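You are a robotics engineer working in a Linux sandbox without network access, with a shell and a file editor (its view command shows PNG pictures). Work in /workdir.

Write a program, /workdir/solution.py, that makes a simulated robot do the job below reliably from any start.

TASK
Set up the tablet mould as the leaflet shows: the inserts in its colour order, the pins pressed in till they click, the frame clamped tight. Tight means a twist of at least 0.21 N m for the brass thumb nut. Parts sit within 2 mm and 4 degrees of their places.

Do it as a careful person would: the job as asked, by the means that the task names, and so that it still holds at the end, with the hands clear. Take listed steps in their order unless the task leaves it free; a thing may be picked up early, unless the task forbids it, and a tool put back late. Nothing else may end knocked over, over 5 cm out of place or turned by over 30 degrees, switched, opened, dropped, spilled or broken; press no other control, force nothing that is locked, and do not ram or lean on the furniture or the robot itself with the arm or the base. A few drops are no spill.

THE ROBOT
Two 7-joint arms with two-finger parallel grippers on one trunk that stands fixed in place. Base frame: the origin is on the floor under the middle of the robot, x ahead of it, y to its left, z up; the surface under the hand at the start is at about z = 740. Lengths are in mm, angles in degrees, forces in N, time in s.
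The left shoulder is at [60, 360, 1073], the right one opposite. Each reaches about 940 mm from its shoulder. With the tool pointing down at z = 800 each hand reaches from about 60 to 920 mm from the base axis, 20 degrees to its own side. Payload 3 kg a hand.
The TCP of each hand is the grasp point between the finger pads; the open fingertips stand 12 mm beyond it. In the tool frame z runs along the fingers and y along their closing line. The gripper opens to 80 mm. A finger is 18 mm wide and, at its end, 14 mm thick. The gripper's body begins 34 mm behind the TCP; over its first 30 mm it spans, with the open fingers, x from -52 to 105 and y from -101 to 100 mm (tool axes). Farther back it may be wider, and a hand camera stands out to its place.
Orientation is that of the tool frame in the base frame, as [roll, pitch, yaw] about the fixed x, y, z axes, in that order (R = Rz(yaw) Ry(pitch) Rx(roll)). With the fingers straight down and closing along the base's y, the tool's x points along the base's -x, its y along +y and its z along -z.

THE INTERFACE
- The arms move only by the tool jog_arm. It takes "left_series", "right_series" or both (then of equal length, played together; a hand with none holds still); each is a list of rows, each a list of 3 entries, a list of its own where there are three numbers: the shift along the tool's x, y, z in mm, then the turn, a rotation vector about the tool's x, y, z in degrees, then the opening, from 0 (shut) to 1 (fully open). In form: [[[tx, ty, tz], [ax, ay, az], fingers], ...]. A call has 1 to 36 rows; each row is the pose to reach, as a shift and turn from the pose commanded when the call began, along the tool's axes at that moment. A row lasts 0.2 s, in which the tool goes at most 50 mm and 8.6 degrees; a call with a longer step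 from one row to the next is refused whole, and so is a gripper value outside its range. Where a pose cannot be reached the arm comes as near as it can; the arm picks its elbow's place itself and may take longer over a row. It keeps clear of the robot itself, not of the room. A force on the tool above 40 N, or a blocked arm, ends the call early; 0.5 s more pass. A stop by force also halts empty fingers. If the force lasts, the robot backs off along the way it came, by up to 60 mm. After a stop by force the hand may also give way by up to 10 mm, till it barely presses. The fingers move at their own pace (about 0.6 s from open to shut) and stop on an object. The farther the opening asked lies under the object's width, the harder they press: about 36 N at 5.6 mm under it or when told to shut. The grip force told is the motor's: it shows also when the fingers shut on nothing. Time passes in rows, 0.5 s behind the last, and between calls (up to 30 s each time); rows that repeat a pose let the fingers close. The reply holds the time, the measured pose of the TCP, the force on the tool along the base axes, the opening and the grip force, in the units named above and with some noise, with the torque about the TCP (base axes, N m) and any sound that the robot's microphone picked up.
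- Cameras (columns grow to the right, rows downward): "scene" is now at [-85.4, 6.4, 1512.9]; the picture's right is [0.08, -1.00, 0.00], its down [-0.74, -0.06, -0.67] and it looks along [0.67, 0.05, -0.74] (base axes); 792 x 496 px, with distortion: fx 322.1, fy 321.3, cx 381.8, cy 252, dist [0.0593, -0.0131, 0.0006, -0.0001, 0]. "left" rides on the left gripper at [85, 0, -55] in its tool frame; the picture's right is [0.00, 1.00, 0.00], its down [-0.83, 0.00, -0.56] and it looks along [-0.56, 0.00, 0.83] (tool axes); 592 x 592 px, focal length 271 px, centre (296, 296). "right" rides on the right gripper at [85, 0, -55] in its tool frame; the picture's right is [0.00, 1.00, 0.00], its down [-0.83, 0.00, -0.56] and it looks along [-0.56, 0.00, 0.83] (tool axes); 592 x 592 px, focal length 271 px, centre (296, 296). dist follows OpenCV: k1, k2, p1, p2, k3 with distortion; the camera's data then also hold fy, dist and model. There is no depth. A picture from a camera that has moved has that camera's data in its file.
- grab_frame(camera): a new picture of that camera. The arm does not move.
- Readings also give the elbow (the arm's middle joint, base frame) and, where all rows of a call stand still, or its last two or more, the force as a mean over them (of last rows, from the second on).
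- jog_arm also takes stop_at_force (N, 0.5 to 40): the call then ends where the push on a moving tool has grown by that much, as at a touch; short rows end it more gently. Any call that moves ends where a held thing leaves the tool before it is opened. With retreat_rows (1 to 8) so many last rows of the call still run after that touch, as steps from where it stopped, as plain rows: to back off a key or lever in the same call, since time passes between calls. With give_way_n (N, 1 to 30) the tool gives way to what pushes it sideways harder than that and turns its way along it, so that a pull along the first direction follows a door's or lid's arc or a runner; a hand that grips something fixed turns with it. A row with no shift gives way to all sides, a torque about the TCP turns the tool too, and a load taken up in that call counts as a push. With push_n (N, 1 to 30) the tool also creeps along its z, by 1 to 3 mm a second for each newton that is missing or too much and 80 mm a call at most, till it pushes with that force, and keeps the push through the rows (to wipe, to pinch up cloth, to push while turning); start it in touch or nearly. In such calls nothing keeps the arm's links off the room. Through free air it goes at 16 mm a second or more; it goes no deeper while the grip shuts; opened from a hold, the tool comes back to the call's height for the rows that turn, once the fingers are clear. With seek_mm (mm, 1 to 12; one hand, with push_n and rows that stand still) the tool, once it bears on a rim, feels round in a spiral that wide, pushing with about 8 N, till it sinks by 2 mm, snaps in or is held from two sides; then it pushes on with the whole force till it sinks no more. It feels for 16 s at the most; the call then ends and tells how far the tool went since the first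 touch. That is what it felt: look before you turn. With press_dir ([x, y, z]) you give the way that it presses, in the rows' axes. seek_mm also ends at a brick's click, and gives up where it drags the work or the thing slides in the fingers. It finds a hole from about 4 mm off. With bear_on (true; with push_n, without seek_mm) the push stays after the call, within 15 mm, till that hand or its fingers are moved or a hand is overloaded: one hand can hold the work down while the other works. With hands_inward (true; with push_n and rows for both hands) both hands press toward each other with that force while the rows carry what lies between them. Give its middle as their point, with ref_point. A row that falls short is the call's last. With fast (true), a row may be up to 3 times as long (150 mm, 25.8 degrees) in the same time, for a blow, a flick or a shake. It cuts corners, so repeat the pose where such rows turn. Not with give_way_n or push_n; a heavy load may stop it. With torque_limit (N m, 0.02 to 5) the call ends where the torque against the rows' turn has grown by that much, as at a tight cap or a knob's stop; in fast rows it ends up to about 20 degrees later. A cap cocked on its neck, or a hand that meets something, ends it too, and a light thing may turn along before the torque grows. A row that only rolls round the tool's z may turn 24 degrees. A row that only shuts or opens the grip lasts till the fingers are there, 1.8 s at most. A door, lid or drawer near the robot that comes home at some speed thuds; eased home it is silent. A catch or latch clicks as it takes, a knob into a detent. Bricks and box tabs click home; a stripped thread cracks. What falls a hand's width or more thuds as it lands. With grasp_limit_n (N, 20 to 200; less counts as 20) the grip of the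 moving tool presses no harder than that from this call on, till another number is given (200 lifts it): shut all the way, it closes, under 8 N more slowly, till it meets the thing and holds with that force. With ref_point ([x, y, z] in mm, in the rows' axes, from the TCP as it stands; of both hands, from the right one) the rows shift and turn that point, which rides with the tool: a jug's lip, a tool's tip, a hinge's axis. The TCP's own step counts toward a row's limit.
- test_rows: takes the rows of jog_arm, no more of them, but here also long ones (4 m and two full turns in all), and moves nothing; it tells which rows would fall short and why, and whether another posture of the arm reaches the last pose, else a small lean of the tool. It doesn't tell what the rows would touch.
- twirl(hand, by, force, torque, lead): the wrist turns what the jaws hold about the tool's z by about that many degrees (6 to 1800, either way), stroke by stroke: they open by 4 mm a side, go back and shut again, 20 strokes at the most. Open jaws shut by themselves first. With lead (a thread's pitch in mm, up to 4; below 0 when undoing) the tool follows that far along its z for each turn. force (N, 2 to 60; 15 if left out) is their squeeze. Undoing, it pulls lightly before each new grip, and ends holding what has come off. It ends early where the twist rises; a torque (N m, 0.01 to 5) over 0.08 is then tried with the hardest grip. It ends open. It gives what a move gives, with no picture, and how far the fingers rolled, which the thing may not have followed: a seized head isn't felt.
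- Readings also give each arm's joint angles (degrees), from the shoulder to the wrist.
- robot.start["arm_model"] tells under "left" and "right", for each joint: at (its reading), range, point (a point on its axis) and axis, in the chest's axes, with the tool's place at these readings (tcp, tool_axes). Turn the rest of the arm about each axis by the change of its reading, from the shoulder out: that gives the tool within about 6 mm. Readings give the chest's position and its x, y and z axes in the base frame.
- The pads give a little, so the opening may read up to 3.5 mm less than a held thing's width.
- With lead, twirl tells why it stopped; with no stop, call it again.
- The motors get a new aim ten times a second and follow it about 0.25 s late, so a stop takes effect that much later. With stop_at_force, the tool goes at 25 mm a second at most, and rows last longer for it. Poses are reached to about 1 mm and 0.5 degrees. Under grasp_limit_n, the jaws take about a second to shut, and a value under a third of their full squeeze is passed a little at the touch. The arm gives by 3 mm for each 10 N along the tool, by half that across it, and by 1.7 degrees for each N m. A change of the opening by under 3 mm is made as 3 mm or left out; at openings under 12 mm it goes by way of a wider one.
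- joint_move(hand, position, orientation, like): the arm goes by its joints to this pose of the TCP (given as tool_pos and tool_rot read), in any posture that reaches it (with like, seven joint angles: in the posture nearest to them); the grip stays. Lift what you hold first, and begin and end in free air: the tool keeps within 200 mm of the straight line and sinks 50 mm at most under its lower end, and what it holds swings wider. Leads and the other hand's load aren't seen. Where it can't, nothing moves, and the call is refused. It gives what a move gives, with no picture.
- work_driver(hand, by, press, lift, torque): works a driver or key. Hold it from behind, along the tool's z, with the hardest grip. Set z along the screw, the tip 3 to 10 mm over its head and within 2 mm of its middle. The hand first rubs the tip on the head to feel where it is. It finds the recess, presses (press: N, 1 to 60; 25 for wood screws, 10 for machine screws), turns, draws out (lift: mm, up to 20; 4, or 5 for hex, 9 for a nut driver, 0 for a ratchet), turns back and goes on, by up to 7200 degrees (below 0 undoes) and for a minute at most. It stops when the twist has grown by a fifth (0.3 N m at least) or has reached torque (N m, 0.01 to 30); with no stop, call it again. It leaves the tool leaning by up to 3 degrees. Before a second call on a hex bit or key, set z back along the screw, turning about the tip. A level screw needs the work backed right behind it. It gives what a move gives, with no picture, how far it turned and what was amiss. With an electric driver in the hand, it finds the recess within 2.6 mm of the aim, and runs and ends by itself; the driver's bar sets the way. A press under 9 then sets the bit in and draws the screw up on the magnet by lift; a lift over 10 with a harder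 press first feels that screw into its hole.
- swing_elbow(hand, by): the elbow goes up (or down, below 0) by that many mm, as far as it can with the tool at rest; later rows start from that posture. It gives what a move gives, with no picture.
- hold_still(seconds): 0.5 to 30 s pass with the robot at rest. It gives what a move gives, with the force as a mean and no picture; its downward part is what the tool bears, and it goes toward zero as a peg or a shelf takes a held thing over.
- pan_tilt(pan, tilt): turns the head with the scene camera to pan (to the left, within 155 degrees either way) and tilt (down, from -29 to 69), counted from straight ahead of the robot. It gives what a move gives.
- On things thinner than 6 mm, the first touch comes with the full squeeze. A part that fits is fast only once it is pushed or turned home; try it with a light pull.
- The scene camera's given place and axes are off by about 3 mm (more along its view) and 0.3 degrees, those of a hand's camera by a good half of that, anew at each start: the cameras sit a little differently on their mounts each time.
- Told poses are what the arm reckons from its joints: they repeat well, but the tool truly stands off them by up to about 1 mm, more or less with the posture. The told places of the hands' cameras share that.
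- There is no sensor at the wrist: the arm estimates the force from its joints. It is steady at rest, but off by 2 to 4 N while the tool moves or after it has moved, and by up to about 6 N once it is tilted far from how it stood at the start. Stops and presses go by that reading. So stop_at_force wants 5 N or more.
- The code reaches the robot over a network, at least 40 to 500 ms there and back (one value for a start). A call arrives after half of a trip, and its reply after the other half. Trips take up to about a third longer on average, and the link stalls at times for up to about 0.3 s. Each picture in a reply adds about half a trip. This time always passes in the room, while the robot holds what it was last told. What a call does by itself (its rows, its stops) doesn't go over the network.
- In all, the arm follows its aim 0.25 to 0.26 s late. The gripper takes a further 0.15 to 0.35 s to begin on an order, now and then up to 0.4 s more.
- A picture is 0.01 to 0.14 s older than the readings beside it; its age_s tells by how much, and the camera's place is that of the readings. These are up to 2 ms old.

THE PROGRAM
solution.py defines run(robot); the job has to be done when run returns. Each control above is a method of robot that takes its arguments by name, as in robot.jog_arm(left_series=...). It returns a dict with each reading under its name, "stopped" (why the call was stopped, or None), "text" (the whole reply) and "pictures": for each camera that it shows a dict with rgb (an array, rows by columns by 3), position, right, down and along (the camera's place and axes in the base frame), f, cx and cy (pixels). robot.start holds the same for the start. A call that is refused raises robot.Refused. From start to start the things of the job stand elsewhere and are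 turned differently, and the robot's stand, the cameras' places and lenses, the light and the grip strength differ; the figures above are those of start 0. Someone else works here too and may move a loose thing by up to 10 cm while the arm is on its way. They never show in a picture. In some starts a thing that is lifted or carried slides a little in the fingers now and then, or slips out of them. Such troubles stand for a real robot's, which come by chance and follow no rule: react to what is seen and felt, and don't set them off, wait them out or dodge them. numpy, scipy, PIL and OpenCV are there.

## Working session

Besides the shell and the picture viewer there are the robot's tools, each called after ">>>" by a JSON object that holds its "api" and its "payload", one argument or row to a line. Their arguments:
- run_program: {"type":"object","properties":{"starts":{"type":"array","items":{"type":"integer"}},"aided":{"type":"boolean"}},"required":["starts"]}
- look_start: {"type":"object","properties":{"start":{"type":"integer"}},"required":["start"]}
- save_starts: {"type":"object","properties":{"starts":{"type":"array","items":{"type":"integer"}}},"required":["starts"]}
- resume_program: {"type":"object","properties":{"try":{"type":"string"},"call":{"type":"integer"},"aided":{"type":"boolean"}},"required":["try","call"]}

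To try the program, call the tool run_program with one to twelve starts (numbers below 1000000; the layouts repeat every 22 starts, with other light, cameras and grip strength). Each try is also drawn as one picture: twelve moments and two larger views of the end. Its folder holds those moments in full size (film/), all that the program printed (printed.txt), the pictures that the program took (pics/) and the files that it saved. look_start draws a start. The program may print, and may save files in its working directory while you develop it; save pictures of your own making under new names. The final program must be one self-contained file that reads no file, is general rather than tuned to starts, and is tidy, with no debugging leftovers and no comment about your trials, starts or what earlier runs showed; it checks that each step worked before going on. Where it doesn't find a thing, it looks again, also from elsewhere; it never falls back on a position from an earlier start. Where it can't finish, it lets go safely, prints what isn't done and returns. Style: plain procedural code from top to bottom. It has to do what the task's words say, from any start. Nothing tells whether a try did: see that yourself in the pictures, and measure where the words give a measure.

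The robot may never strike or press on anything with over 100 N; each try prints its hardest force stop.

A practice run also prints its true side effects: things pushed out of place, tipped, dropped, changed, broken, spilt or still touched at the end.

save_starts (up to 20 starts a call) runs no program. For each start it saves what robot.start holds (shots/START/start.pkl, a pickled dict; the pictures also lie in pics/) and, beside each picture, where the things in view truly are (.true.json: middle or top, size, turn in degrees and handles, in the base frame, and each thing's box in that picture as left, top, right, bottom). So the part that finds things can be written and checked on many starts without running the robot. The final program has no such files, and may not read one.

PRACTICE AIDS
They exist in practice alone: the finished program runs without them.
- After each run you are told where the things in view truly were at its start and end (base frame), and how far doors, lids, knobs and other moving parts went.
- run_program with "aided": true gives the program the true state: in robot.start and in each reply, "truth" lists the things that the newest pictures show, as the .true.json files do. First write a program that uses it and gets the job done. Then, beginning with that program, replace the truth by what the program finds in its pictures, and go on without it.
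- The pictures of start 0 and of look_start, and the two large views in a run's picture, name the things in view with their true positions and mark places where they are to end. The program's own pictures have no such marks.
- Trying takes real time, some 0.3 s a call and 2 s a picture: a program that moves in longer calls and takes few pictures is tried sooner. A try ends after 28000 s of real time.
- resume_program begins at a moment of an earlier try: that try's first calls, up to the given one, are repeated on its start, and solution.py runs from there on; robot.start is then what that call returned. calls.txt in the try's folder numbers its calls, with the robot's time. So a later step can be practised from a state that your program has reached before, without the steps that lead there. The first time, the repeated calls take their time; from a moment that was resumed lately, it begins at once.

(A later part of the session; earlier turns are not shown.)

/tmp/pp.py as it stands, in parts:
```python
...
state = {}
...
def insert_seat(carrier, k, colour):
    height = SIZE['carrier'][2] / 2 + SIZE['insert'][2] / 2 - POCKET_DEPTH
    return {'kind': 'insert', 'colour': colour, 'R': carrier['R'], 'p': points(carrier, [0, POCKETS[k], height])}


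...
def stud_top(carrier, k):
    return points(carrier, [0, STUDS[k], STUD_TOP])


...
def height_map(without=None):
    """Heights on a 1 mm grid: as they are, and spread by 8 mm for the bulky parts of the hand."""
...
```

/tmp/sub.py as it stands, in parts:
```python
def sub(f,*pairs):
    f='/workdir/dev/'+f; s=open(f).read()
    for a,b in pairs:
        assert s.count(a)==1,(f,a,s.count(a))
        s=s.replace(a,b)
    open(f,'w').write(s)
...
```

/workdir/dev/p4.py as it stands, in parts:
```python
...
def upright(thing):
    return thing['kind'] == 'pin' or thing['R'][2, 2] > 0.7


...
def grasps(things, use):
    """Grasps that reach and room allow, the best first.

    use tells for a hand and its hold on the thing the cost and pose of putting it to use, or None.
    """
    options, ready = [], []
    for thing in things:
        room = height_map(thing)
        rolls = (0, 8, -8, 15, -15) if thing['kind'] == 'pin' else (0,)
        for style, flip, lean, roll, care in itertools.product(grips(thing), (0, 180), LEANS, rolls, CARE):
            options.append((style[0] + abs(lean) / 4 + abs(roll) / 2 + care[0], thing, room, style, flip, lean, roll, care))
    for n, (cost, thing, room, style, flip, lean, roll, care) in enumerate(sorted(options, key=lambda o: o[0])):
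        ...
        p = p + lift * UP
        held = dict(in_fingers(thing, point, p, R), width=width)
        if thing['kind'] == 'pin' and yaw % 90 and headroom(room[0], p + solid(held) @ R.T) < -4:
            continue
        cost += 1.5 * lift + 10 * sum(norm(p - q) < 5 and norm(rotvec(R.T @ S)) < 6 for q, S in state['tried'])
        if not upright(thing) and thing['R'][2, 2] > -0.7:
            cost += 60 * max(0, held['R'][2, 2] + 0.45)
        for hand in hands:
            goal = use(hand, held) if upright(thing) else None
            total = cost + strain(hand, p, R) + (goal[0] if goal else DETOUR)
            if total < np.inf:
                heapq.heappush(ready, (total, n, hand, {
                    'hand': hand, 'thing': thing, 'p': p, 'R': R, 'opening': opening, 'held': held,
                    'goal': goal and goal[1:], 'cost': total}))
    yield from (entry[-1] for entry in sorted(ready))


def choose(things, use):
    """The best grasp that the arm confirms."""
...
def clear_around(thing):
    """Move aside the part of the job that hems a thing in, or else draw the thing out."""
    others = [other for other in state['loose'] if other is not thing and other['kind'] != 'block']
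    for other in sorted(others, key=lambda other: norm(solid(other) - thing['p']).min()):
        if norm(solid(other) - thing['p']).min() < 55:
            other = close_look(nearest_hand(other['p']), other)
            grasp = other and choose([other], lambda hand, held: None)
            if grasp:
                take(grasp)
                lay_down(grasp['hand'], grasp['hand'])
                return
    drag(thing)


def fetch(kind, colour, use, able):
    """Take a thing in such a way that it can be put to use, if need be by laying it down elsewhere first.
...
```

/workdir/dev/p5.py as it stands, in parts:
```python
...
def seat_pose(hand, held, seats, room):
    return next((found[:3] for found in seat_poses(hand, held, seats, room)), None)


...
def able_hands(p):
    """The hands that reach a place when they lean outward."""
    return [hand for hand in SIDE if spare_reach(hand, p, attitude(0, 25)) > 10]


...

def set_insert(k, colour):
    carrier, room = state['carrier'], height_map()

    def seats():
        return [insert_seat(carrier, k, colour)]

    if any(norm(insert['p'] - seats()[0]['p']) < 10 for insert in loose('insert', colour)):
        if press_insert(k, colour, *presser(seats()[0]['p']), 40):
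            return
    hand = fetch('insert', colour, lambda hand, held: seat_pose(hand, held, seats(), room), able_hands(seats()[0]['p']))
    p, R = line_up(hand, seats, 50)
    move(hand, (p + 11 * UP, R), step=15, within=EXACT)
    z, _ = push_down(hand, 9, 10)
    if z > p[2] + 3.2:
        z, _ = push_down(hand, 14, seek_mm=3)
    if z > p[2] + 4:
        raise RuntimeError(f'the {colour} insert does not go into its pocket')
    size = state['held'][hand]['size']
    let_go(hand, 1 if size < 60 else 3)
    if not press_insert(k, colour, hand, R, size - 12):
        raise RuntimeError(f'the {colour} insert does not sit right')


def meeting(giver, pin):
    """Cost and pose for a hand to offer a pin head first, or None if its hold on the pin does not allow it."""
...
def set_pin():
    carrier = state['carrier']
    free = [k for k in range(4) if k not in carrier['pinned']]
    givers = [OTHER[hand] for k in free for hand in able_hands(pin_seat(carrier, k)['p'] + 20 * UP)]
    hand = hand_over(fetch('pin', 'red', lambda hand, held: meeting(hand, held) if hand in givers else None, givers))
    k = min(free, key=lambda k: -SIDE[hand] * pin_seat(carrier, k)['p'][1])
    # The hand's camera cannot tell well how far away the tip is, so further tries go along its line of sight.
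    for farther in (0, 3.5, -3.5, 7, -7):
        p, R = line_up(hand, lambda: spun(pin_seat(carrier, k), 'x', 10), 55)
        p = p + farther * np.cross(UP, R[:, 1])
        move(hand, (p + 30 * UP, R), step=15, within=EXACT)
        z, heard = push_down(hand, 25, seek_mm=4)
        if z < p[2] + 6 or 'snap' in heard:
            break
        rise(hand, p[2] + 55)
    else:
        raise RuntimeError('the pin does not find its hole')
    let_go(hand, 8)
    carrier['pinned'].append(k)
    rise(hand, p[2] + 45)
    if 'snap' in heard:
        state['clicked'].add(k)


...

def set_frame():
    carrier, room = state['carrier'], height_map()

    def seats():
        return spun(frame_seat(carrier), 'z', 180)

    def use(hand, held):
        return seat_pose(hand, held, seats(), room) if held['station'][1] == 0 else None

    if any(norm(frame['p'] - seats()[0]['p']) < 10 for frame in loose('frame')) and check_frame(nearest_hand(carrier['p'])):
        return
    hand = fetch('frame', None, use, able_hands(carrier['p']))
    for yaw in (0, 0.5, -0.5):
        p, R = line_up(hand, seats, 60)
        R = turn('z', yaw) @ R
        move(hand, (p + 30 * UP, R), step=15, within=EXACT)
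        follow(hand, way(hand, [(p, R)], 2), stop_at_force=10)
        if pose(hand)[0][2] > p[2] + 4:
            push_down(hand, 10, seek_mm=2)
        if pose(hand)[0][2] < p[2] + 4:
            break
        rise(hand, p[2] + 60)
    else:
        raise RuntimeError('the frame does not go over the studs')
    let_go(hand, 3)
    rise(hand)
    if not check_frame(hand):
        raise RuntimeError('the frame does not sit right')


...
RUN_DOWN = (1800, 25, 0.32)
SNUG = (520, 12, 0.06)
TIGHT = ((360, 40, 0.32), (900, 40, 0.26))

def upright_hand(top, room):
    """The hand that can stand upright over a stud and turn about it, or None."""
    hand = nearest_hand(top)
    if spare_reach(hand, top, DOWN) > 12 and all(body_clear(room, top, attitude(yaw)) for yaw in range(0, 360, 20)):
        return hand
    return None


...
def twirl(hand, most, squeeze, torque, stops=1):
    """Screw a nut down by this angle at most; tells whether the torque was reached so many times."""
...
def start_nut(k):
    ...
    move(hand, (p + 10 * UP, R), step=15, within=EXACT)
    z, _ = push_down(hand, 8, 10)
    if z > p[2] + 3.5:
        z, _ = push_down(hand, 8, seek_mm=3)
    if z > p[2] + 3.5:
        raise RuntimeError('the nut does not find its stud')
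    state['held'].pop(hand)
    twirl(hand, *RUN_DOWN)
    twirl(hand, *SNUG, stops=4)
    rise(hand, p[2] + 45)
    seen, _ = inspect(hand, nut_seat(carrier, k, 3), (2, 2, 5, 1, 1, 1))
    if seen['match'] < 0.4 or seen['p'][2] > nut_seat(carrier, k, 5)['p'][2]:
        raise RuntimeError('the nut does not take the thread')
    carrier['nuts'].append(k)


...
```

```bash
cd /workdir/dev; cat p2.py; cat p3.py
```

```text
# ---------------------------------------------------------------- finding things

SURE = {'carrier': 0.55, 'frame': 0.55, 'block': 0.5, 'insert': 0.42, 'nut': 0.5, 'pin': 0.64}


def sure(thing):
    return thing is not None and thing['match'] > SURE[thing['kind']]


def spots(view, colour, share, z):
    """Patches of a colour: their pixels, their place at height z and their apparent area in mm2."""
    found = []
    for blob in blobs(coloured(view, colour, share)):
        middle = blob.mean(0)
        ray, p = rays(view, middle), on_plane(view, middle, z)
        if ray[2] < -0.25 * norm(ray) and 330 < p[0] < 1080 and abs(p[1]) < 640:
            found.append((blob, p, len(blob) * (norm(p - view['C']) / view['f']) ** 2 / norm(ray) ** 3))
    return found


def blob_hue(view, blob):
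    r, g, b = sample(view['image'], blob).mean(0)
    return heading([r - (g + b) / 2, 0.866 * (g - b)])


def distinct(things, spacing, place=lambda thing: thing['p']):
    """The best matches among those that stand for the same thing."""
    kept = []
    for thing in sorted(things, key=lambda thing: -thing['match']):
        if all(norm(place(thing) - place(other)) > spacing for other in kept):
            kept.append(thing)
    return kept


def is_at(thing, view, blob):
    """Whether a well fitted thing explains a patch."""
    return thing['match'] > 0.8 and norm(on_plane(view, blob.mean(0), thing['p'][2]) - thing['p']) < 12


def view_first(view, views):
    return [view] + [other for other in views if other is not view]


def find_large(thing, views):
    """The carrier, the frame or the pin block, anywhere around the place given."""
    found = []
    for view in views:
        for place in scan(thing, view, np.arange(-90, 90, 3) + heading(thing['R'][:, 0])):
            found.append(fit(place, [view]))
    if thing['kind'] == 'carrier' and not thing['filled']:
        found += [dict(place, R=place['R'] @ turn('z', 180)) for place in found]
    found = [dict(place, match=match(place, views)) for place in found]
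    return fit(best_of(found), views, reaches=(5, 3, 2, 2))


def find_frame(near, views):
    """The frame, flat on the table or, if that is clearly better, on top of something."""
    flat = find_large(lying('frame', near, 0), views)
    if flat['match'] > 0.72:
        return flat
    starts = [find_large(dict(flat, p=at_height(near, TABLE + z)), views) for z in (20, 37, 60)]
    raised = best_of(fit(start, views, (8, 8, 15, 10, 10, 8), (8, 8, 6, 6, 4, 3, 2, 2)) for start in starts)
    return raised if raised['match'] > flat['match'] + 0.1 else flat


# How a part may have come to lie, and the headings to try.
RESTS = {'insert': [(turn(axis, angle), range(0, 180, 30)) for axis, angle in (('x', 0), ('x', 90), ('y', 90))],
         'nut': [(turn('x', 0), [0]), (turn('x', 180), [0]), (turn('y', 90), range(0, 360, 30))]}


def come_to_rest(kind, colour, pixel, views):
    """Fit a part seen at a pixel of the first view: on the table or, if that is clearly better, on top of something."""
    found = []
    for rise in (0, 11, 22, 33, 44):
        for rest, yaws in RESTS[kind][:2 if rise and kind == 'nut' else 1 if rise else 3]:
            p = on_plane(views[0], pixel, lying(kind, (0, 0), 0, colour, rest)['p'][2] + rise)
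            starts = [dict(lying(kind, p, yaw, colour, rest), p=p) for yaw in yaws]
            start = best_of(fit(start, views[:1], reaches=(10, 6, 4, 2)) for start in starts)
            if not rise:
                found.append((0.04 * (abs(rest[2, 2]) < 0.5), fit(start, views, reaches=(4, 3, 2))))
            tilt = 12 if kind == 'insert' else 3
            free = fit(start, views, (8, 8, 8, tilt, tilt, tilt), (8, 6, 6, 4, 3, 2))
            if abs(free['R'][2]).max() < 0.998 or solid(free)[:, 2].min() > TABLE + 6:
                found.append((0.1, free))
        if max(thing['match'] - doubt for doubt, thing in found) > 0.8:
            break
    return max(found, key=lambda pair: pair[1]['match'] - pair[0])[1]


def find_inserts(views, colour):
    found = []
    for view in views:
        for blob, p, area in spots(view, colour, 0.5, TABLE + 12):
            if 900 < area < 9000 and not any(is_at(insert, view, blob) for insert in found):
                found.append(come_to_rest('insert', colour, blob.mean(0), view_first(view, views)))
    return distinct(found, 40)


def cavity_lead(insert, views):
    """Positive if the insert's cavity shows on its +z face, negative if that is its plain back."""
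    face = grid(np.arange(-31, 32, 2), np.arange(-20, 21, 2)).reshape(-1, 2)
    face = face[norm(abs(face) - [HOLE, 0]) > 7]
    lead = 0.0
    for view in views:
        eye = view['C'] - insert['p']
        facing = eye @ insert['R'][:, 2] / norm(eye)
        uv = project(view, points(insert, level(face, 9 * np.sign(facing))))
        light = sample(channel(view, 'light'), uv)[sample(view['free'], uv) > 0.9]
        if abs(facing) > 0.25 and len(light) > len(face) / 2:
            dim, usual, bright = np.percentile(light, (5, 50, 90))
            lead += facing * (min((bright - dim) / max(usual, 1), 0.8) - 0.4)
    return lead


def right_way(insert, views):
    """The insert with its axes as its cavity and its pin hole show them."""
    insert = dict(insert, R=insert['R'] @ turn('x', 180 * (cavity_lead(insert, views) < 0)))
    return dict(insert, R=insert['R'] @ turn('z', 180 * (hole_lead(insert, views) < 0)))


def hole_lead(insert, views):
    """Positive if the insert's pin hole shows at its +x end, negative if at the other."""
    depth = {HOLE: [0], -HOLE: [0]}
    for view, x in itertools.product(views, depth):
        inside, around = (project(view, points(insert, level(loop, z)))
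                          for loop, z in ((ring(1.2, 6, x), -7), (ring(6.5, 12, x), -5)))
        if sample(view['free'], around).min() > 0.9:
            tint = channel(view, insert['colour'])
            depth[x].append(1 - sample(tint, inside).mean() / max(np.percentile(sample(tint, around), 30), 1))
    return max(depth[HOLE]) - max(depth[-HOLE])


def find_nuts(views):
    found = []
    for view in views:
        for blob, p, area in spots(view, 'brass', 0.7, TABLE + 11):
            if 150 < area < 1500 and blob_hue(view, blob) > 35.5 and not any(is_at(nut, view, blob) for nut in found):
                found.append(come_to_rest('nut', 'brass', blob.mean(0), view_first(view, views)))
    return distinct(found, 20)


def pin_at(head, yaw, slope):
    R = turn('z', yaw) @ turn('y', -slope)
    return {'kind': 'pin', 'colour': 'red', 'R': R, 'p': head + 19 * R[:, 0]}


def head_of(pin):
    return points(pin, [-19, 0, 0])


def head_rays(view):
    """Lines of sight to the red pin heads; a patch large enough for two gives three."""
    found = []
    for blob, p, area in spots(view, 'red', 0.55, TABLE + 8):
        if 50 < area < 750 and blob_hue(view, blob) > 3:
            middle = blob.mean(0)
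            found.append(middle)
            if area > 330:
                along = (blob - middle) @ np.linalg.svd(blob - middle, full_matrices=False)[2][0]
                found += [blob[along > 0].mean(0), blob[along <= 0].mean(0)]
    return [ray / norm(ray) for ray in (rays(view, uv) for uv in found)]


def find_pins(views, near=None):
    """Lying pins; with near, only those within 90 mm of that place."""
    sights = [(view['C'], ray) for view in views for ray in head_rays(view)]
    heads = []
    for (c1, d1), (c2, d2) in itertools.combinations(sights, 2):
        if norm(c1 - c2) > 20 and norm(np.cross(d1, d2)) > 0.15:
            t = np.linalg.lstsq(np.column_stack([d1, -d2]), c2 - c1, rcond=None)[0]
            a, b = c1 + t[0] * d1, c2 + t[1] * d2
            if norm(a - b) < 3 + 0.008 * t.max() and TABLE + 1 < (a + b)[2] / 2 < TABLE + 45:
                heads.append((a + b) / 2)
    heads += [c + d * (TABLE + 8 - c[2]) / d[2] for c, d in sights]
    found, tried = [], []
    for head in heads:
        if any(norm(head - other) < 6 for other in tried) or (near is not None and norm(head - near) > 90):
            continue
        tried.append(head)
        for slopes in ((-6.5, 9), (25, 45, -25, -45)):
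            starts = [pin_at(head, yaw, slope) for yaw in range(0, 360, 8) for slope in slopes]
            starts = [pin for pin in starts if points(pin, [PIN_TIP, 0, 0])[2] > TABLE - 5]
            starts = sorted(starts, key=lambda pin: -match(pin, views))[:4]
            pin = best_of(fit(pin, views, (5, 5, 5, 1, 8, 20), (4, 3, 2, 2)) for pin in starts)
            found += [pin] if pin else []
            if pin and not 0.35 < pin['match'] < 0.75:
                break
    return distinct(found, 11, head_of)


def read_order(view, carrier):
    """The colours from left to right in the leaflet's pictures of the filled mould, if at least two of them agree."""
    marks = []
    for colour in COLOURS:
        for blob in blobs(coloured(view, colour, 0.42), 12):
            ray = rays(view, blob.mean(0))
            p = view['C'] + ray * (carrier['p'][0] + 150 - view['C'][0]) / max(ray[0], 0.01)
            if p[2] > TABLE + 5 and abs(p[1] - carrier['p'][1]) < 300 and len(blob) < 2500:
                marks.append((colour, blob.mean(0), len(blob), p[1]))
    orders = []
    for row in itertools.product(*([mark for mark in marks if mark[0] == colour] for colour in COLOURS)):
        row = sorted(row, key=lambda mark: -mark[3])
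        steps, sizes = np.diff([mark[1] for mark in row], axis=0), np.array([mark[2] for mark in row])
        pitch = norm(steps.mean(0))
        if (norm(steps - steps.mean(0)).max() < 0.25 * pitch and pitch < 3 * np.sqrt(sizes.mean())
                and sizes.max() < 5 * sizes.min()):
            orders.append(tuple(mark[0] for mark in row))
    agreed = {order for order in orders if orders.count(order) > 1}
    return agreed.pop() if len(agreed) == 1 else None


# ---------------------------------------------------------------- room for the hands

MAP_CORNER = np.array([300, -700])
MAP_SIZE = (900, 1400)
SHOULDER = np.array([60, 360, 1073])
DOWN = np.diag([-1.0, 1.0, -1.0])
# Palm, the box on its back, the camera and the wrist, in the tool frame.
HAND_BODY = np.vstack([part.reshape(-1, 3) for part in (
    grid((-22, -8, 8, 22), np.linspace(-100, 100, 15), (-35, -100)),
    grid((-52, -40), (-25, -8, 8, 25), (-42, -80)),
    grid((40, 56, 73, 85, 97, 109), (-20, -7, 7, 20), (-45, -83)),
    prism(ring(65, 16), -230, -150))])


def map_surroundings(views):
    """Heights of what is not part of the job, and where the table is.

    Standing leaflets show as paper that no picture sees through; they rise from their front edge.
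    """
    cells = grid(*(start + 2 + np.arange(0, size, 4) for start, size in zip(MAP_CORNER, MAP_SIZE)), [TABLE])[:, :, 0]
    bare = np.zeros(cells.shape[:2], bool)
    paper, clutter = ~bare, ~bare
    for view in views:
        image = cv2.GaussianBlur(view['image'], (0, 0), 1.2)
        uv = project(view, cells)
        rgb, seen = sample(image, uv), sample(view['free'], uv) > 0.9
        warmth = (rgb[..., 0] - rgb[..., 2]) / (rgb[..., 0] + rgb[..., 2] + 1)
        grey = np.ptp(rgb, axis=2) < 0.2 * rgb.max(2)
        bare |= seen & grey & (warmth < 0.03)
        paper &= ~seen | (grey & (warmth > 0.03))
        uv = project(view, cells + 10 * UP)
        rgb = sample(image, uv)
        clutter &= (sample(view['free'], uv) < 0.9) | (np.ptp(rgb, axis=2) > 0.25 * rgb.max(2))
    carrier = state['carrier']
    paper &= (cells[..., 0] > carrier['p'][0]) & (abs((cells - carrier['p']) @ carrier['R'])[..., :2] > (55, 175)).any(2)
    paper = cv2.morphologyEx(paper.astype(np.uint8), cv2.MORPH_OPEN, np.ones((13, 13)))
    behind = np.maximum.accumulate(cv2.dilate(paper, np.ones((5, 1))))
    heights = np.minimum(8 * np.cumsum(behind, 0), 275).astype(np.float32)
    state['clutter'] = [MAP_CORNER + 2 + 4 * blob for blob in blobs(clutter.T & (heights.T == 0), 25) if len(blob) < 250]
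    table = cv2.morphologyEx(cv2.morphologyEx(bare.astype(np.uint8), cv2.MORPH_OPEN, np.ones((7, 7))),
                             cv2.MORPH_CLOSE, np.ones((31, 31)))
    state['surroundings'], state['table'] = (np.kron(layer, np.ones((4, 4), np.float32))
                                             for layer in (heights + TABLE, table))


def account_for(things):
    """Strike the patches that these things explain off the list of strange objects."""
    known = np.array([(head_of(thing) if thing['kind'] == 'pin' else thing['p'])[:2] for thing in things])
    state['clutter'] = [patch for patch in state['clutter'] if norm(patch[:, None] - known).min() > 12]


def seated_parts(carrier):
    """What the carrier holds."""
    parts = [insert_seat(carrier, k, colour) for k, colour in carrier['filled'].items()]
    parts += [pin_seat(carrier, k) for k in carrier['pinned']]
    parts += [frame_seat(carrier)] * carrier['framed']
    return parts + [nut_seat(carrier, k, 4) for k in carrier['nuts']]


def solid(thing):
    """Points that span a thing."""
    if thing['kind'] == 'pin':
        return points(thing, np.vstack([PIN_HEAD, prism(ring(4.5, 6), 14, PIN_TIP)[:, [2, 0, 1]]]))
    if thing['kind'] == 'nut':
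        return points(thing, NUT)
    top = SIZE[thing['kind']][2] / 2
    return points(thing, prism(OUTLINE[thing['kind']], -top, top))


def footprint(P):
    return cv2.convexHull(P[:, :2].astype(np.float32))[:, 0]


def height_map(without=None):
    """Heights on a 1 mm grid: as they are, and spread by 8 mm for the bulky parts of the hand."""
    carrier = state['carrier']
    shapes = [(stud_top(carrier, k)[2], [ring(4.5, 8, *stud_top(carrier, k)[:2])]) for k in range(2)]
    shapes += [(TABLE + 22, [footprint((patch[:, None] + ring(2.8, 4)).reshape(-1, 2))]) for patch in state['clutter']]
    for thing in [carrier] + seated_parts(carrier) + [thing for thing in state['loose'] if thing is not without]:
        if thing['kind'] == 'pin':
            for first, last, radius in ((-26, -19, 7.5), (-19, -12, 7.5), (-12, 1, 4.5), (1, 14, 4.5), (14, 26, 3)):
                part = points(thing, prism(ring(radius, 12), first, last)[:, [2, 0, 1]])
                shapes.append((part[:, 2].max(), [footprint(part)]))
        elif thing['kind'] == 'frame':
            shapes.append((solid(thing)[:, 2].max(),
                           [points(thing, level(loop, 0))[:, :2] for loop in [OUTLINE['frame']] + WINDOWS]))
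        else:
            shapes.append((solid(thing)[:, 2].max(), [footprint(solid(thing))]))
    heights = np.zeros(MAP_SIZE, np.float32)
    for z, loops in sorted(shapes, key=lambda shape: shape[0]):
        cv2.fillPoly(heights, [np.round(16 * (loop - MAP_CORNER)[:, ::-1]).astype(np.int32) for loop in loops],
                     float(z), shift=4)
    heights = np.maximum(heights, state['surroundings'])
    return heights, cv2.dilate(heights, np.ones((17, 17)))


def span_of(things):
    """The part of the map beside and behind these things: there is table, not floor of the same grey."""
    corners = np.vstack([solid(thing) for thing in things])[:, :2] - MAP_CORNER
    (front, right), left = np.maximum(corners.min(0), 0).astype(int), int(corners[:, 1].max())
    span = np.zeros(MAP_SIZE, bool)
    span[front:, right:left] = True
    return span


def clearance_map(room):
    """Minus the distance from each place to the nearest thing or edge of the table."""
    free = (room[0] < TABLE + 1) & state['span'] & (cv2.erode(state['table'], np.ones((31, 31))) > 0)
    return -cv2.distanceTransform(free.astype(np.uint8), cv2.DIST_L2, 5)


def headroom(heights, P):
    """How far the lowest of these points stays above what lies under it."""
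    cell = np.clip(np.round(P[:, :2] - MAP_CORNER).astype(int), 0, np.array(MAP_SIZE) - 1)
    return (P[:, 2] - heights[cell[:, 0], cell[:, 1]]).min()


def finger_room(room, p, R, width, opening, margin):
    """Headroom of the fingers, grown by a margin, on their way from an opening down to a width."""
    inner, outer = width / 2 + 1, opening / 2 + margin
    across = np.linspace(-9 - margin, 9 + margin, 7)
    finger = np.vstack([grid(across, np.linspace(inner, outer + 14, 9), [12]).reshape(-1, 3),
                        grid(across, [inner, outer + 8, outer + 16], [-6]).reshape(-1, 3),
                        grid(across, [outer + 21], [-20]).reshape(-1, 3)])
    return headroom(room[0], p + np.vstack([finger, finger * [1, -1, 1]]) @ R.T)


def body_clear(room, p, R):
    return headroom(room[1], p + HAND_BODY @ R.T) > 6


def attitude(yaw, lean=0, roll=0):
    """Fingers down. At yaw 0 the camera is on the robot's side; a positive lean lowers it."""
    return turn('z', yaw) @ DOWN @ turn('y', -lean) @ turn('x', roll)


def tilt_and_yaw(R):
    tilt = swing_onto(-UP, R[:, 2])
    return tilt, heading((matrix(-tilt) @ R @ DOWN)[:, 0])


def from_shoulder(hand, p):
    return p - SHOULDER * [1, SIDE[hand], 1]


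def wrist_middle(hand, p, R):
    """The yaw at which the last joint stands in the middle of its range."""
    return heading(from_shoulder(hand, p - 210 * R[:, 2])) - 45 * SIDE[hand]


def spare_reach(hand, p, R):
    arm = from_shoulder(hand, p - 210 * R[:, 2])
    along = arm @ R[:, 2]
    return 719 - np.hypot(along, norm(arm - along * R[:, 2]) - 88)


def strain(hand, p, R):
    """0 for an easy pose, more near the arm's limits, inf beyond them."""
    reach = spare_reach(hand, p, R)
    roll = abs(wrap(tilt_and_yaw(R)[1] - wrist_middle(hand, p, R)))
    if reach < 4 or roll > 157:
        return np.inf
    return max(0, 30 - reach) / 3 + max(0, roll - 135) / 4 + roll / 100


# ---------------------------------------------------------------- moving

TRANSIT = 860.0
EXACT = 0.62


def command(control, **arguments):
    state['reply'] = getattr(state['robot'], control)(**arguments)
    return state['reply']


def pose(hand):
    roll, pitch, yaw = state['reply'][hand + '_tool_rot']
    return np.array(state['reply'][hand + '_tool_pos'], float), turn('z', yaw) @ turn('y', pitch) @ turn('x', roll)


def way(hand, goals, step=45.0, swing=7.5):
    """Poses from the present one through the goals, turning the way that the wrist allows."""
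    p0, R0 = pose(hand)
    tilt0, yaw0 = tilt_and_yaw(R0)
    wrist = wrist_middle(hand, p0, R0) + SIDE[hand] * (state['reply'][hand + '_joint angles'][6] + 45)
    yaw0 = wrist + wrap(yaw0 - wrist)
    poses = []
    for p1, R1 in goals:
        tilt1, yaw1 = tilt_and_yaw(R1)
        middle = wrist_middle(hand, p1, R1)
        yaw1 = yaw0 + wrap(yaw1 - yaw0) if abs(wrap(yaw1 - yaw0)) < 15 else middle + wrap(yaw1 - middle)
        count = int(np.ceil(max(norm(p1 - p0) / step, np.hypot(norm(tilt1 - tilt0), yaw1 - yaw0) / swing, 1)))
        poses += [(p0 + (p1 - p0) * t, matrix(tilt0 + (tilt1 - tilt0) * t) @ attitude(yaw0 + (yaw1 - yaw0) * t))
                  for t in np.arange(1, count + 1) / count]
        p0, tilt0, yaw0 = p1, tilt1, yaw1
    return poses


def series(hand, poses):
    """Rows for these poses, in whole steps of the arm's resolution: 1 mm and half a degree."""
    p0, R0 = pose(hand)
    rows, last = [], np.zeros(3)
    for p, R in poses:
        short = rotvec(R @ R0.T)
        last = min(short, short * (1 - 360 / max(norm(short), 1e-6)), key=lambda turned: norm(turned - last))
        rows.append([(np.round(p - p0) @ R0).tolist(), (np.round(2 * last) / 2 @ R0).tolist(), state['opening'][hand] / 80])
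    return {hand + '_series': rows}


def in_reach(hand, *goals):
    reply = state['robot'].test_rows(**series(hand, way(hand, goals, 200, 40)))
    return 'fall short' not in reply['text']


def follow(hand, poses, **options):
    """Go through the poses; tells whether no stop came between."""
    poses = poses + poses[-1:]
    for first in range(0, len(poses), 23):
        if command('jog_arm', **series(hand, poses[first:first + 23]), **options)['stopped']:
            return False
    return True


def move(hand, *goals, step=45.0, within=3.0):
    """Go through the goals in free air and come to rest at the last."""
    p, R = goals[-1]
    for _ in range(3):
        if not follow(hand, way(hand, goals, step)):
            raise RuntimeError(f"the {hand} hand was stopped: {state['reply']['stopped']}")
        miss = max(abs(pose(hand)[0] - p).max(), 2 * abs(rotvec(R @ pose(hand)[1].T)).max())
        if miss < within:
            return
        goals = goals[-1:]
    if miss > 3:
        raise RuntimeError(f'the {hand} hand falls short')


def rise(hand, z=TRANSIT):
    p, R = pose(hand)
    if p[2] < z - 2:
        move(hand, (at_height(p, z), R), step=25, within=12)


def travel(hand, p, R):
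    """Go up, across and down to a pose, drawing back from tall things on the way. Loads are carried low."""
    room = height_map()
    p0, R0 = pose(hand)
    load = state['held'].get(hand)
    body = np.vstack([HAND_BODY, grid([0], (-50, 0, 50), [12])[0, :, 0]] + ([solid(load)] if load else []))
    routes = [(z, 0, 14) for z in np.arange(790, TRANSIT, 10) if load]
    for z, back, margin in routes + [(TRANSIT, back, 5) for back in (0, 50, 100, 150, 220)]:
        first, last = at_height(p0, max(p0[2], z)), at_height(p, max(p[2], z))
        across = [(first, R0), (first - [back, 0, 0], R0), (last - [back, 0, 0], R), (last, R)][::1 if back else 3]
        poses = [(q, S) for q, S in way(hand, across, 20) if min(norm((q - p0)[:2]), norm((q - p)[:2])) > 15
                 or min(norm(rotvec(S.T @ R0)), norm(rotvec(S.T @ R))) > 5]
        if all(headroom(room[1], q + body @ S.T) > margin and (q + body @ S.T)[:, 2].min() > TABLE + 2 * margin
               and spare_reach(hand, q, S) > 0 for q, S in poses):
            break
    move(hand, *across[int(p0[2] > z - 2):], *([(p, R)] if p[2] < z else []), step=30 if load else 45)


def park(hand):
    p = np.array([400.0, 500 * SIDE[hand], 940])
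    if norm(pose(hand)[0] - p) > 20:
        travel(hand, p, attitude(0))


def unwind(hand):
    """Bring an arm whose shoulder has wound up back to the posture of the start."""
    joints = state['reply'][hand + '_joint angles']
    if max(abs(joints[0]), abs(joints[2])) < 80:
        return
    park(hand)
    try:
        command('joint_move', hand=hand, position=list(state['reply'][hand + '_tool_pos']), orientation=[180, 0, 180],
                like=list(state['robot'].start[hand + '_joint angles']))
    except state['robot'].Refused as trouble:
        print(f'The {hand} arm keeps its posture: {trouble}')


def lower(hand, p, R, force=10):
    """Come down gently; tells whether the hand got there without meeting anything."""
    near = way(hand, [(p + 8 * UP, R)], 5) if pose(hand)[0][2] > p[2] + 9 else []
    last = [(p + z * UP, R) for z in np.arange(min(6, pose(hand)[0][2] - p[2] - 2), 0, -2)]
    return follow(hand, near + last + [(p, R)], stop_at_force=force) or pose(hand)[0][2] < p[2] + 1.5


def set_fingers(hand, opening):
    """Open or shut the fingers; gives the width at which they stand."""
    state['opening'][hand] = float(np.clip(opening, 0, 80))
    return command('jog_arm', **series(hand, [pose(hand)]))[hand + '_gripper_width']


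def touch_pose(top, R):
    """The pose in which the lowest part of the fingertips touches a place."""
    p = top - R @ [9 * R[2, 0] / -0.7, 0, 12]
    return at_height(p, top[2] + 9 * abs(R[2, 0]) - 12 * R[2, 2]), R


def push_down(hand, force, rows=6, **options):
    """Press straight down. Gives the height reached and what was heard."""
    down = (-UP @ pose(hand)[1]).tolist()
    reply = command('jog_arm', **series(hand, [pose(hand)] * rows), push_n=force, press_dir=down, **options)
    return pose(hand)[0][2], str(reply.get('heard', ''))


# ---------------------------------------------------------------- looking

def held_thing(hand):
    """What a hand holds, in the base frame."""
    p, R = pose(hand)
    thing = state['held'][hand]
    return dict(thing, p=p + R @ thing['p'], R=R @ thing['R'])


def hold(hand, thing):
    p, R = pose(hand)
    state['held'][hand] = dict(thing, p=(thing['p'] - p) @ R, R=R.T @ thing['R'])


def look(hand):
    picture = state['robot'].grab_frame(camera=hand)['pictures'][hand]
    return make_view(picture, hand, *pose(hand), state['reply'][hand + '_gripper_width'])


def masked(view, things):
    """The view without the pixels that these things cover."""
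    view = dict(view, free=view['free'].copy())
    for thing in things:
        hide(view, solid(thing))
    return view


def hide_fingers(view, hand):
    """The view without the pixels that the other hand's fingertips cover."""
    p, R = pose(hand)
    inner = state['reply'][hand + '_gripper_width'] / 2
    for side in (1, -1):
        hide(view, p + grid((-9, 9), side * (inner + np.array([0, 14])), (-20, 12)).reshape(-1, 3) @ R.T)
    return view


def look_at(hand, target, swing=0, height=TRANSIT):
    """A close picture of a place, from as nearly above it as reach and room allow."""
    room = height_map()
    outward = from_shoulder(hand, target) * [1, 1, 0]
    R = attitude(heading(outward) / 2 + swing)
    for back in range(0, 400, 15):
        p = at_height(target - 15 * R[:, 0] - back * outward / norm(outward), height)
        if (spare_reach(hand, p, R) > 15 and body_clear(room, p, R) and finger_room(room, p, R, 0, 80, 8) > 10
                and in_reach(hand, (p, R))):
            break
    if hand not in state['held']:
        state['opening'][hand] = 80
    travel(hand, p, R)
    return look(hand)


def nearest_hand(p):
    return min(SIDE, key=lambda hand: norm(from_shoulder(hand, p)))


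def overview(shift):
    """Pictures of the whole table from both hands, taken above the leaflets."""
    views = []
    for hand in SIDE:
        rise(hand)
    for stops in (((430, 420), (430, -120)), ((450, 130), (470, -370))):
        for hand in ('left', 'right')[::1 if stops[0][1] > 300 else -1]:
            x, y = stops[hand == 'right']
            if hand not in state['held']:
                state['opening'][hand] = 80
            move(hand, (np.array([x + shift[0], y + shift[1], 1010.0]), attitude(shift[2], 15)))
        for hand in SIDE:
            views.append(masked(look(hand), [held_thing(hand)] if hand in state['held'] else []))
    return views
```

```bash
cd /workdir/dev; cat rep.py; cat lg.sh; cat build.sh; cat /tmp/sub.py; cat /tmp/x3.py; nproc
```

```text
import sys,os,glob,pickle,time; sys.path.insert(0,'/workdir/dev')
os.system('cat /workdir/dev/p[1-5].py > /tmp/pp.py'); sys.path.insert(0,'/tmp')
from data import *; import pp; from pp import *
np.set_printoptions(precision=1,suppress=True,linewidth=190)
def looks(run):
    d=f'/workdir/runs/{run}/'; L=pickle.load(open(d+'looks.pkl','rb'))
    F=[f for f in sorted(glob.glob(d+'pics/*.png'),key=lambda f:int(os.path.basename(f).split('_')[0])) if not os.path.basename(f).startswith('000')]
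    for m,f in zip(L,F): m['file']=f
    return {m['n']:m for m in L}
def view(m):
    state.update(m['state']); state['reply']=m['reply']; state.setdefault('tried',[]); state.setdefault('clutter',[])
    v=make_view(dict(m,rgb=np.array(Image.open(m['file']).convert('RGB'))),m['cam'],*m['tool'],m['opening'])
    v['truth']=true_things(m['truth'] or []); return v
def pic(v,things=(),S=1.5,mask=False):
    im=np.clip(v['image']*(0.5+0.5*v['free'][...,None] if mask else 1),0,255).astype(np.uint8); im=cv2.resize(im,None,fx=S,fy=S,interpolation=cv2.INTER_CUBIC)
    for t,c in zip(things,[(0,255,0),(255,255,0),(255,0,255),(0,255,255)]*9): draw(pp,v,t,im,(0,0),S,c)
    return im
def crop(v,t,things,r=45,S=300):
    c=project(v,t['p']); rad=v['f']*r/((t['p']-v['C'])@v['M'][2]); o=c-rad; s=S/(2*rad)
    im=cv2.warpAffine(np.clip(v['image'],0,255).astype(np.uint8),np.array([[s,0,-(o[0]-.5)*s-.5],[0,s,-(o[1]-.5)*s-.5]]),(S,S),flags=cv2.INTER_CUBIC)
    for u,c in zip(things,[(0,255,0),(255,255,0),(255,0,255),(0,255,255)]*9): draw(pp,v,u,im,o,s,c)
    return im
def save(ims,cols=None):
    cols=cols or len(ims); ims=list(ims)+[ims[0]*0]*(-len(ims)%cols)
    Image.fromarray(np.vstack([np.hstack(ims[i:i+cols]) for i in range(0,len(ims),cols)])).save('/workdir/a.png')
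def truth(v,t):
    c=[u for u in v['truth'] if u['kind']==t['kind'] and u['colour']==t['colour']]
    return min(c,key=lambda u:norm(u['p']-t['p'])) if c else None
def loadmap(run):
    H,T=pickle.load(open(f'/workdir/runs/{run}/map.pkl','rb'))
    state['surroundings'],state['table']=(np.kron(x,np.ones((4,4),np.float32)) for x in (H,T))
def showg(g):
    if not g: return 'NONE'
    t,y=tilt_and_yaw(g['R'])
    return f"{g['hand'][0]} {g['p']} cost {g['cost']:.1f} st {g['held']['station']} w{g['held']['width']} op {g['opening']:.0f} tilt {t} yaw {y:.0f} "+('direct tilt %.0f'%norm(tilt_and_yaw(g['goal'][1])[0]) if g['goal'] else 'RELAY')
def mapimg(H,c,r=200,S=600):
    i,j=(np.array(c[:2])-MAP_CORNER).astype(int); m=np.pad(H,r,constant_values=740)[i:i+2*r,j:j+2*r][::-1,::-1]
    m=cv2.applyColorMap(np.clip(np.sqrt(np.maximum(m-740,0))*20,0,255).astype(np.uint8),cv2.COLORMAP_TURBO)
    return cv2.resize(m,(S,S),interpolation=cv2.INTER_NEAREST)[...,::-1]
state['span']=np.ones(MAP_SIZE,bool)
#!/bin/sh
# brief log: run from to
awk -v a=${2:-0} -v b=${3:-99999} '$1+0>=a && $1+0<=b && $1 ~ /^[0-9]+$/' /workdir/runs/$1/log.txt | grep -v ' pic ' | awk '!/\. jog/ || /push_n|stopped/' | sed -e 's/np.float64//g; s/np.True_/T/; s/np.False_/F/; s/ cpu0\.[0-9]//; s/  */ /g; s/; the commanded.*//; s/the left tool went since the first touch/went/; s/the right tool went since the first touch/went/; s/stopped in row//' | cut -c1-${W:-200}
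#!/bin/sh
cd /workdir; cat dev/p[1-5].py > /tmp/pp.py
if [ "$1" = final ]; then cp /tmp/pp.py solution.py; else cat /tmp/pp.py dev/dbg.py $1 > solution.py; fi
python3 -c "import ast;ast.parse(open('/workdir/solution.py').read())" && python3 -c "import sys;sys.path.insert(0,'/workdir');import solution"; rm -rf __pycache__
def sub(f,*pairs):
    f='/workdir/dev/'+f; s=open(f).read()
    for a,b in pairs:
        assert s.count(a)==1,(f,a,s.count(a))
        s=s.replace(a,b)
    open(f,'w').write(s)
def between(f,a,b,new):
    f='/workdir/dev/'+f; s=open(f).read(); i=s.index(a); j=s.index(b,i) if b else len(s)
    open(f,'w').write(s[:i]+new+s[j:])

_fh = free_hands
def _torque_test():
    carrier = state['carrier']
    for k in (1, 0):
        hand = nearest_hand(stud_top(carrier, k)); park(OTHER[hand]); state['opening'][hand] = 44
        home = nut_seat(carrier, k)['p']; R = attitude(wrist_middle(hand, home, DOWN))
        rob = state['robot'].r
        def yaw():
            r = rob.grab_frame(camera=hand)
            return [u['yaw'] for u in r['truth'] if 'thumb nut' in u['name'] and norm(np.array(u['centre']) - home) < 14] + [u['yaw'] for u in r['truth'] if 'clamp' in u['name']]
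        travel(hand, home + 28 * UP, R); move(hand, (home + 28 * UP, R), within=EXACT); lower(hand, home + 8 * UP, R)
        y = yaw(); _log('TORQUE start', k, y)
        for by, t in [(-30, t) for t in (0.1, 0.15, 0.2, 0.25, 0.4)]:
            r = state['reply'] = rob.twirl(hand=hand, by=by, torque=t, force=40); z = yaw()
            _log('TORQUE', k, by, t, z, r.get('fingers rolled'), r.get('strokes'), r.get('heard'), (r['stopped'] or '')[:70])
            if by < 0 and y and z and abs(wrap(z[0] - y[0])) > 15: break
            y = z
        state['opening'][hand] = 44; set_fingers(hand, 44); rise(hand)
def free_hands():
    _fh()
    if len(state['carrier']['nuts']) == 2 and _sys._getframe(1).f_code.co_name == 'run': _torque_test()
2
```

```bash
cd /workdir/dev; cat > /tmp/e1.py <<'EOF'
exec(open('/tmp/sub.py').read())
sub('p4.py',
 ("use tells for a hand and its hold on the thing the cost and pose of putting it to use, or None.","use tells for a hand, its hold on the thing and the room the cost and pose of putting it to use, or None."),
 ("goal = use(hand, held) if upright(thing) else None","goal = use(hand, held, room) if upright(thing) else None"),
 ("choose([other], lambda hand, held: None)","choose([other], lambda *hold: None)"))
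sub('p5.py',
 ("""def set_insert(k, colour):
    carrier, room = state['carrier'], height_map()

    def seats():
        return [insert_seat(carrier, k, colour)]
""","""def set_insert(k, colour):
    carrier = state['carrier']

    def seats():
        return [insert_seat(carrier, k, colour)]

    def use(hand, held, room):
        return seat_pose(hand, held, seats(), room)
"""),
 ("fetch('insert', colour, lambda hand, held: seat_pose(hand, held, seats(), room), able_hands(seats()[0]['p']))","fetch('insert', colour, use, able_hands(seats()[0]['p']))"),
 ("lambda hand, held: meeting(hand, held) if hand in givers else None","lambda hand, held, room: meeting(hand, held) if hand in givers else None"),
 ("""def set_frame():
    carrier, room = state['carrier'], height_map()
""","""def set_frame():
    carrier = state['carrier']
"""),
 ("""    def use(hand, held):
        return seat_pose(hand, held, seats(), room) if held['station']""","""    def use(hand, held, room):
        return seat_pose(hand, held, seats(), room) if held['station']"""),
 ("""    room = height_map()
    worker = upright_hand(stud_top(carrier, k), room)
""","""    worker = upright_hand(stud_top(carrier, k), height_map())
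"""),
 ("""    def use(hand, held):
        return seat_pose(hand, held, seats(), room) if hand == worker""","""    def use(hand, held, room):
        return seat_pose(hand, held, seats(), room) if hand == worker"""),
 ("""SNUG = (520, 12, 0.06)
""","""# The first nut is left loose until the second is down, or it would tip the frame.
SNUG = ((240, 12, 0.06), (520, 12, 0.06))
"""),
 ("twirl(hand, *SNUG, stops=4)","twirl(hand, *SNUG[len(carrier['nuts'])], stops=4)"),
)
EOF
python3 /tmp/e1.py; W=170 ./lg.sh 025_start35 300 470
```

```text
 303 399.2 = cavity_lead 0.64
 303 399.2 = hole_lead 0.86
 303 399.2 = close_look insert[771.1 475.2 749.1] h-2 s0 m0.95 ERR[ 0.1 -0.8 0.1] dy0.3 tilt0
 304 399.2 = choose left [770.9 475.2 761.9] cost 4.5 st [ 0. -0. 9.] op 68 tilt 14 yaw -2 direct
 304 399.2 take 
 312 411.0 line_up 
 316 416.6 = measure_hold ('insert[809.1 45.7 813.3] h1 s-0 m0.97 ERR[ 0.1 -0.3 0.3] dy-0.3 tilt0', array([ 3.4, -0.1, 11.5]))
 316 416.6 = locate (True, 'carrier[807.7 147.9 751. ] h1 s0 m0.85 ERR[-1.3 -1.1 0. ] dy0.6 tilt0', '0.74')
 316 416.6 = line_up [809.1 46. 774.9]
 318 421.1 . jog l 10 [810.5 46.4 775.4] y0.7 t14.0 F [-3.7 2.3 8.7] w 45.4 {'push_n': 9} 
 319 423.1 press_on 
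 323 429.5 . jog l 14 [808.7 46. 784.8] y1.0 t14.4 F [-9.1 3.4 17.7] w 39.4 {'push_n': 18} 
 324 430.7 = press_on ((-1.0444815868405612), '')
 330 435.5 = inspect insert[810.4 45.3 762.1] h0 s-1 m0.90 ERR[ 0.4 -0.7 -0.9] dy0.3 tilt0
 330 435.5 = locate (True, 'carrier[807.7 147.3 751. ] h0 s0 m0.81 ERR[-1.3 -0.7 0. ] dy0.5 tilt0', '0.78')
 330 435.5 = cavity_lead 0.57
 330 435.5 = hole_lead 0.43
 330 435.5 set_pin 
 330 435.5 close_look ('right', 'pin[ 731.9 -168.2 746.6] h-148 s-5 m0.78 ERR[-0.1 -2.2 0.6] tilt84')
 337 445.7 = locate (True, 'block[ 670. -135.8 750. ] h-0 s0 m1.00 ERR[ 0. -0.8 0. ] dy-0.1 tilt0', '1.00')
 337 445.7 = close_look pin[ 732.2 -167.1 744.6] h-147 s-6 m0.85 ERR[ 0.2 -1.1 -1.4] tilt84
 338 445.7 = choose right [ 726.3 -171. 754.6] cost 6.3 st (7, 0, 0) op 25 tilt 7 yaw 33 direct
 338 445.7 take 
 346 456.5 hand_over 
 350 463.8 = measure_hold ('pin[692.9 -8.5 874.8] h-91 s-60 m0.82 ERR[-0.1 -0.5 -0.2] tilt32', array([-5.4, 0.4, 10.4]))
 358 474.6 = measure_hold ('pin[693.1 -8.6 875. ] h-91 s-60 m0.88 ERR[ 0.1 0.4 -0. ] tilt32', array([10.2, -0. , 19.7]))
 359 478.4 line_up 
 363 482.4 = measure_hold ('pin[824.8 249.1 827.3] h151 s-89 m0.90 ERR[-0.2 -0.9 0.3] tilt2', array([10.2, -0. , 20. ]))
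 363 482.4 = locate (True, 'carrier[808.4 147.3 751. ] h0 s0 m0.80 ERR[-0.6 -0.7 0. ] dy0.4 tilt0', '0.79')
 363 482.4 = line_up [824.9 250.7 794.4]
 365 488.6 . jog l 6 [825.4 250.7 793.8] y-49.3 t31.2 F [-0.9 0.2 2.7] w 14.1 {'push_n': 25, 'seek_mm': 4} {'went': [0.5, -0.5, -8.8], 'heard': 'snap'}  6 (left hand): it
 367 491.4 press_pin (0,)
 373 496.1 = inspect pin[826.2 249.5 770.9] h-159 s-90 m0.60 ERR[ 0.2 -0.5 -1.1] tilt0
 373 496.1 = locate (True, 'carrier[809.2 147. 751. ] h0 s0 m0.88 ERR[ 0.2 -1. 0. ] dy0.4 tilt0', '0.87')
 373 496.1 set_pin 
 373 496.1 close_look ('right', 'pin[607.6 87. 746.6] h50 s-7 m0.90 ERR[-0.4 -2. 0.6] tilt84')
 380 506.8 = locate (True, 'frame[689.9 140.4 745. ] h-0 s0 m0.92 ERR[ 0.9 -0.6 0. ] dy-0.2 tilt0', '0.91')
 380 506.8 = close_look pin[608.4 88.4 746.1] h52 s-5 m0.90 ERR[ 0.4 -0.6 0.1] tilt84
 381 506.8 = choose right [612.7 93.9 753. ] cost 3.5 st (7, 0, 0) op 25 tilt 0 yaw 52 direct
 381 506.8 take 
 389 517.4 hand_over 
 393 526.6 = measure_hold ('pin[694.4 -13.5 878.7] h-90 s-53 m0.97 ERR[ 0.4 -3.5 0.7] tilt27', array([6.5, 0.1, 3.7]))
 401 537.6 = measure_hold ('pin[693.3 -6.2 875.9] h-90 s-53 m0.77 ERR[-0.7 3.8 -2.1] tilt27', array([15.6, -0. , 15. ])) cpu1.0
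 402 542.2 line_up 
 406 546.1 = measure_hold ('pin[826.7 181.1 826.7] h165 s-90 m0.82 ERR[-4.3 2.1 0.7] tilt10', array([15.6, -0. , 15.1]))
 406 546.1 = locate (True, 'carrier[808.6 147.4 751. ] h0 s0 m0.65 ERR[-0.4 -0.6 0. ] dy0.4 tilt0', '0.63')
 406 546.1 = line_up [830.9 178. 792.9]
 410 554.4 . jog l 6 [832.9 177.2 797.8] y-38.5 t30.3 F [-1.5 -0.8 2.7] w 14.1 {'push_n': 25, 'seek_mm': 4} {'went': [1.6, -1.0, -5.9]}  6 (left hand): it sank and bears 
 412 556.8 press_pin (1,)
 418 561.4 = inspect pin[826.4 181. 773. ] h158 s-89 m0.30 ERR[-2.6 -0. -5. ] tilt6
 418 561.4 = locate (True, 'carrier[808.9 146.8 751. ] h0 s0 m0.83 ERR[-0.1 -1.2 0. ] dy0.5 tilt0', '0.77')
 418 561.4 !! press_pin RuntimeError('a pin does not stand in its hole')
 418 561.4 free_hands 
 418 561.4 survey ((40, -50, 12),)
 426 572.0 = survey {'left': array([-1.2, 1.3, 0.9]), 'right': array([ 0.4, -0.4, 1.5])}
 426 572.0 set_pin 
 428 584.8 joints [95.2, 41.1, -112.5, 156.8, 48.9, 53.6, -57.9] [2.8, -20.5, -27.6, 159.9, -14.6, 39.5, -11.7]
 428 584.8 . joi l 0 [400.2 500.8 941.2] y0.2 t0.1 F [-0.4 -0.6 -1.2] w 80.0 {'hand': 'left', 'position': [400.1, 500.8, 940.8], 'orientation': [180, 0, 180], 'like': [-1
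 428 584.8 close_look ('right', 'pin[ 727.6 -244.5 746.8] h-173 s-5 m0.74 ERR[-0.4 -1.5 0.8] tilt84')
 434 590.5 = locate (True, 'block[ 670.1 -135.4 750. ] h-0 s0 m0.98 ERR[ 0.1 -0.4 0. ] dy-0.1 tilt0', '0.98')
 434 590.5 = close_look pin[ 727.9 -244.1 744.6] h-172 s-6 m0.76 ERR[-0.1 -1.1 -1.4] tilt84
 435 590.5 = choose right [ 720.9 -245.1 754.6] cost 6.4 st (7, 0, 0) op 25 tilt 7 yaw 8 direct
 435 590.5 take 
 443 601.9 hand_over 
 447 609.7 = measure_hold ('pin[694.6 -7.3 875.9] h-91 s-60 m0.85 ERR[-0.4 1.7 -1.1] tilt32', array([-6.4, 0.5, 11. ]))
 455 620.2 = measure_hold ('pin[693.8 -7.4 875.9] h-90 s-60 m0.89 ERR[-0.2 1.6 -1.1] tilt32', array([10.1, -0. , 19.9]))
 456 624.1 line_up 
 460 627.6 = measure_hold ('pin[826.5 181.3 826.4] h146 s-90 m0.92 ERR[-0.5 0.3 -0.6] tilt2', array([10.1, -0. , 20.3]))
 460 627.6 = locate (True, 'carrier[808.8 146.9 751. ] h0 s0 m0.80 ERR[-0.2 -1.1 0. ] dy0.4 tilt0', '0.69')
 460 627.6 = line_up [825.8 182.4 794.6]
 463 644.4 . jog l 6 [816.2 178.6 818.8] y-59.4 t30.6 F [0. 0.8 6.2] w 14.1 {'push_n': 25, 'seek_mm': 4} {'went': [-10.2, -2.9, -0.5]} 
 464 645.7 line_up 
 467 646.8 = measure_hold ('pin[826.7 181.7 827.1] h162 s-90 m0.86 ERR[-0.3 0.7 0.1] tilt4', array([10.1, 0. , 20.6]))
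 467 646.8 = locate (True, 'carrier[808.7 146.6 751. ] h0 s0 m0.76 ERR[-0.3 -1.4 0. ] dy0.4 tilt0', '0.65')
 467 646.8 = line_up [825.4 182.4 794.8]
```

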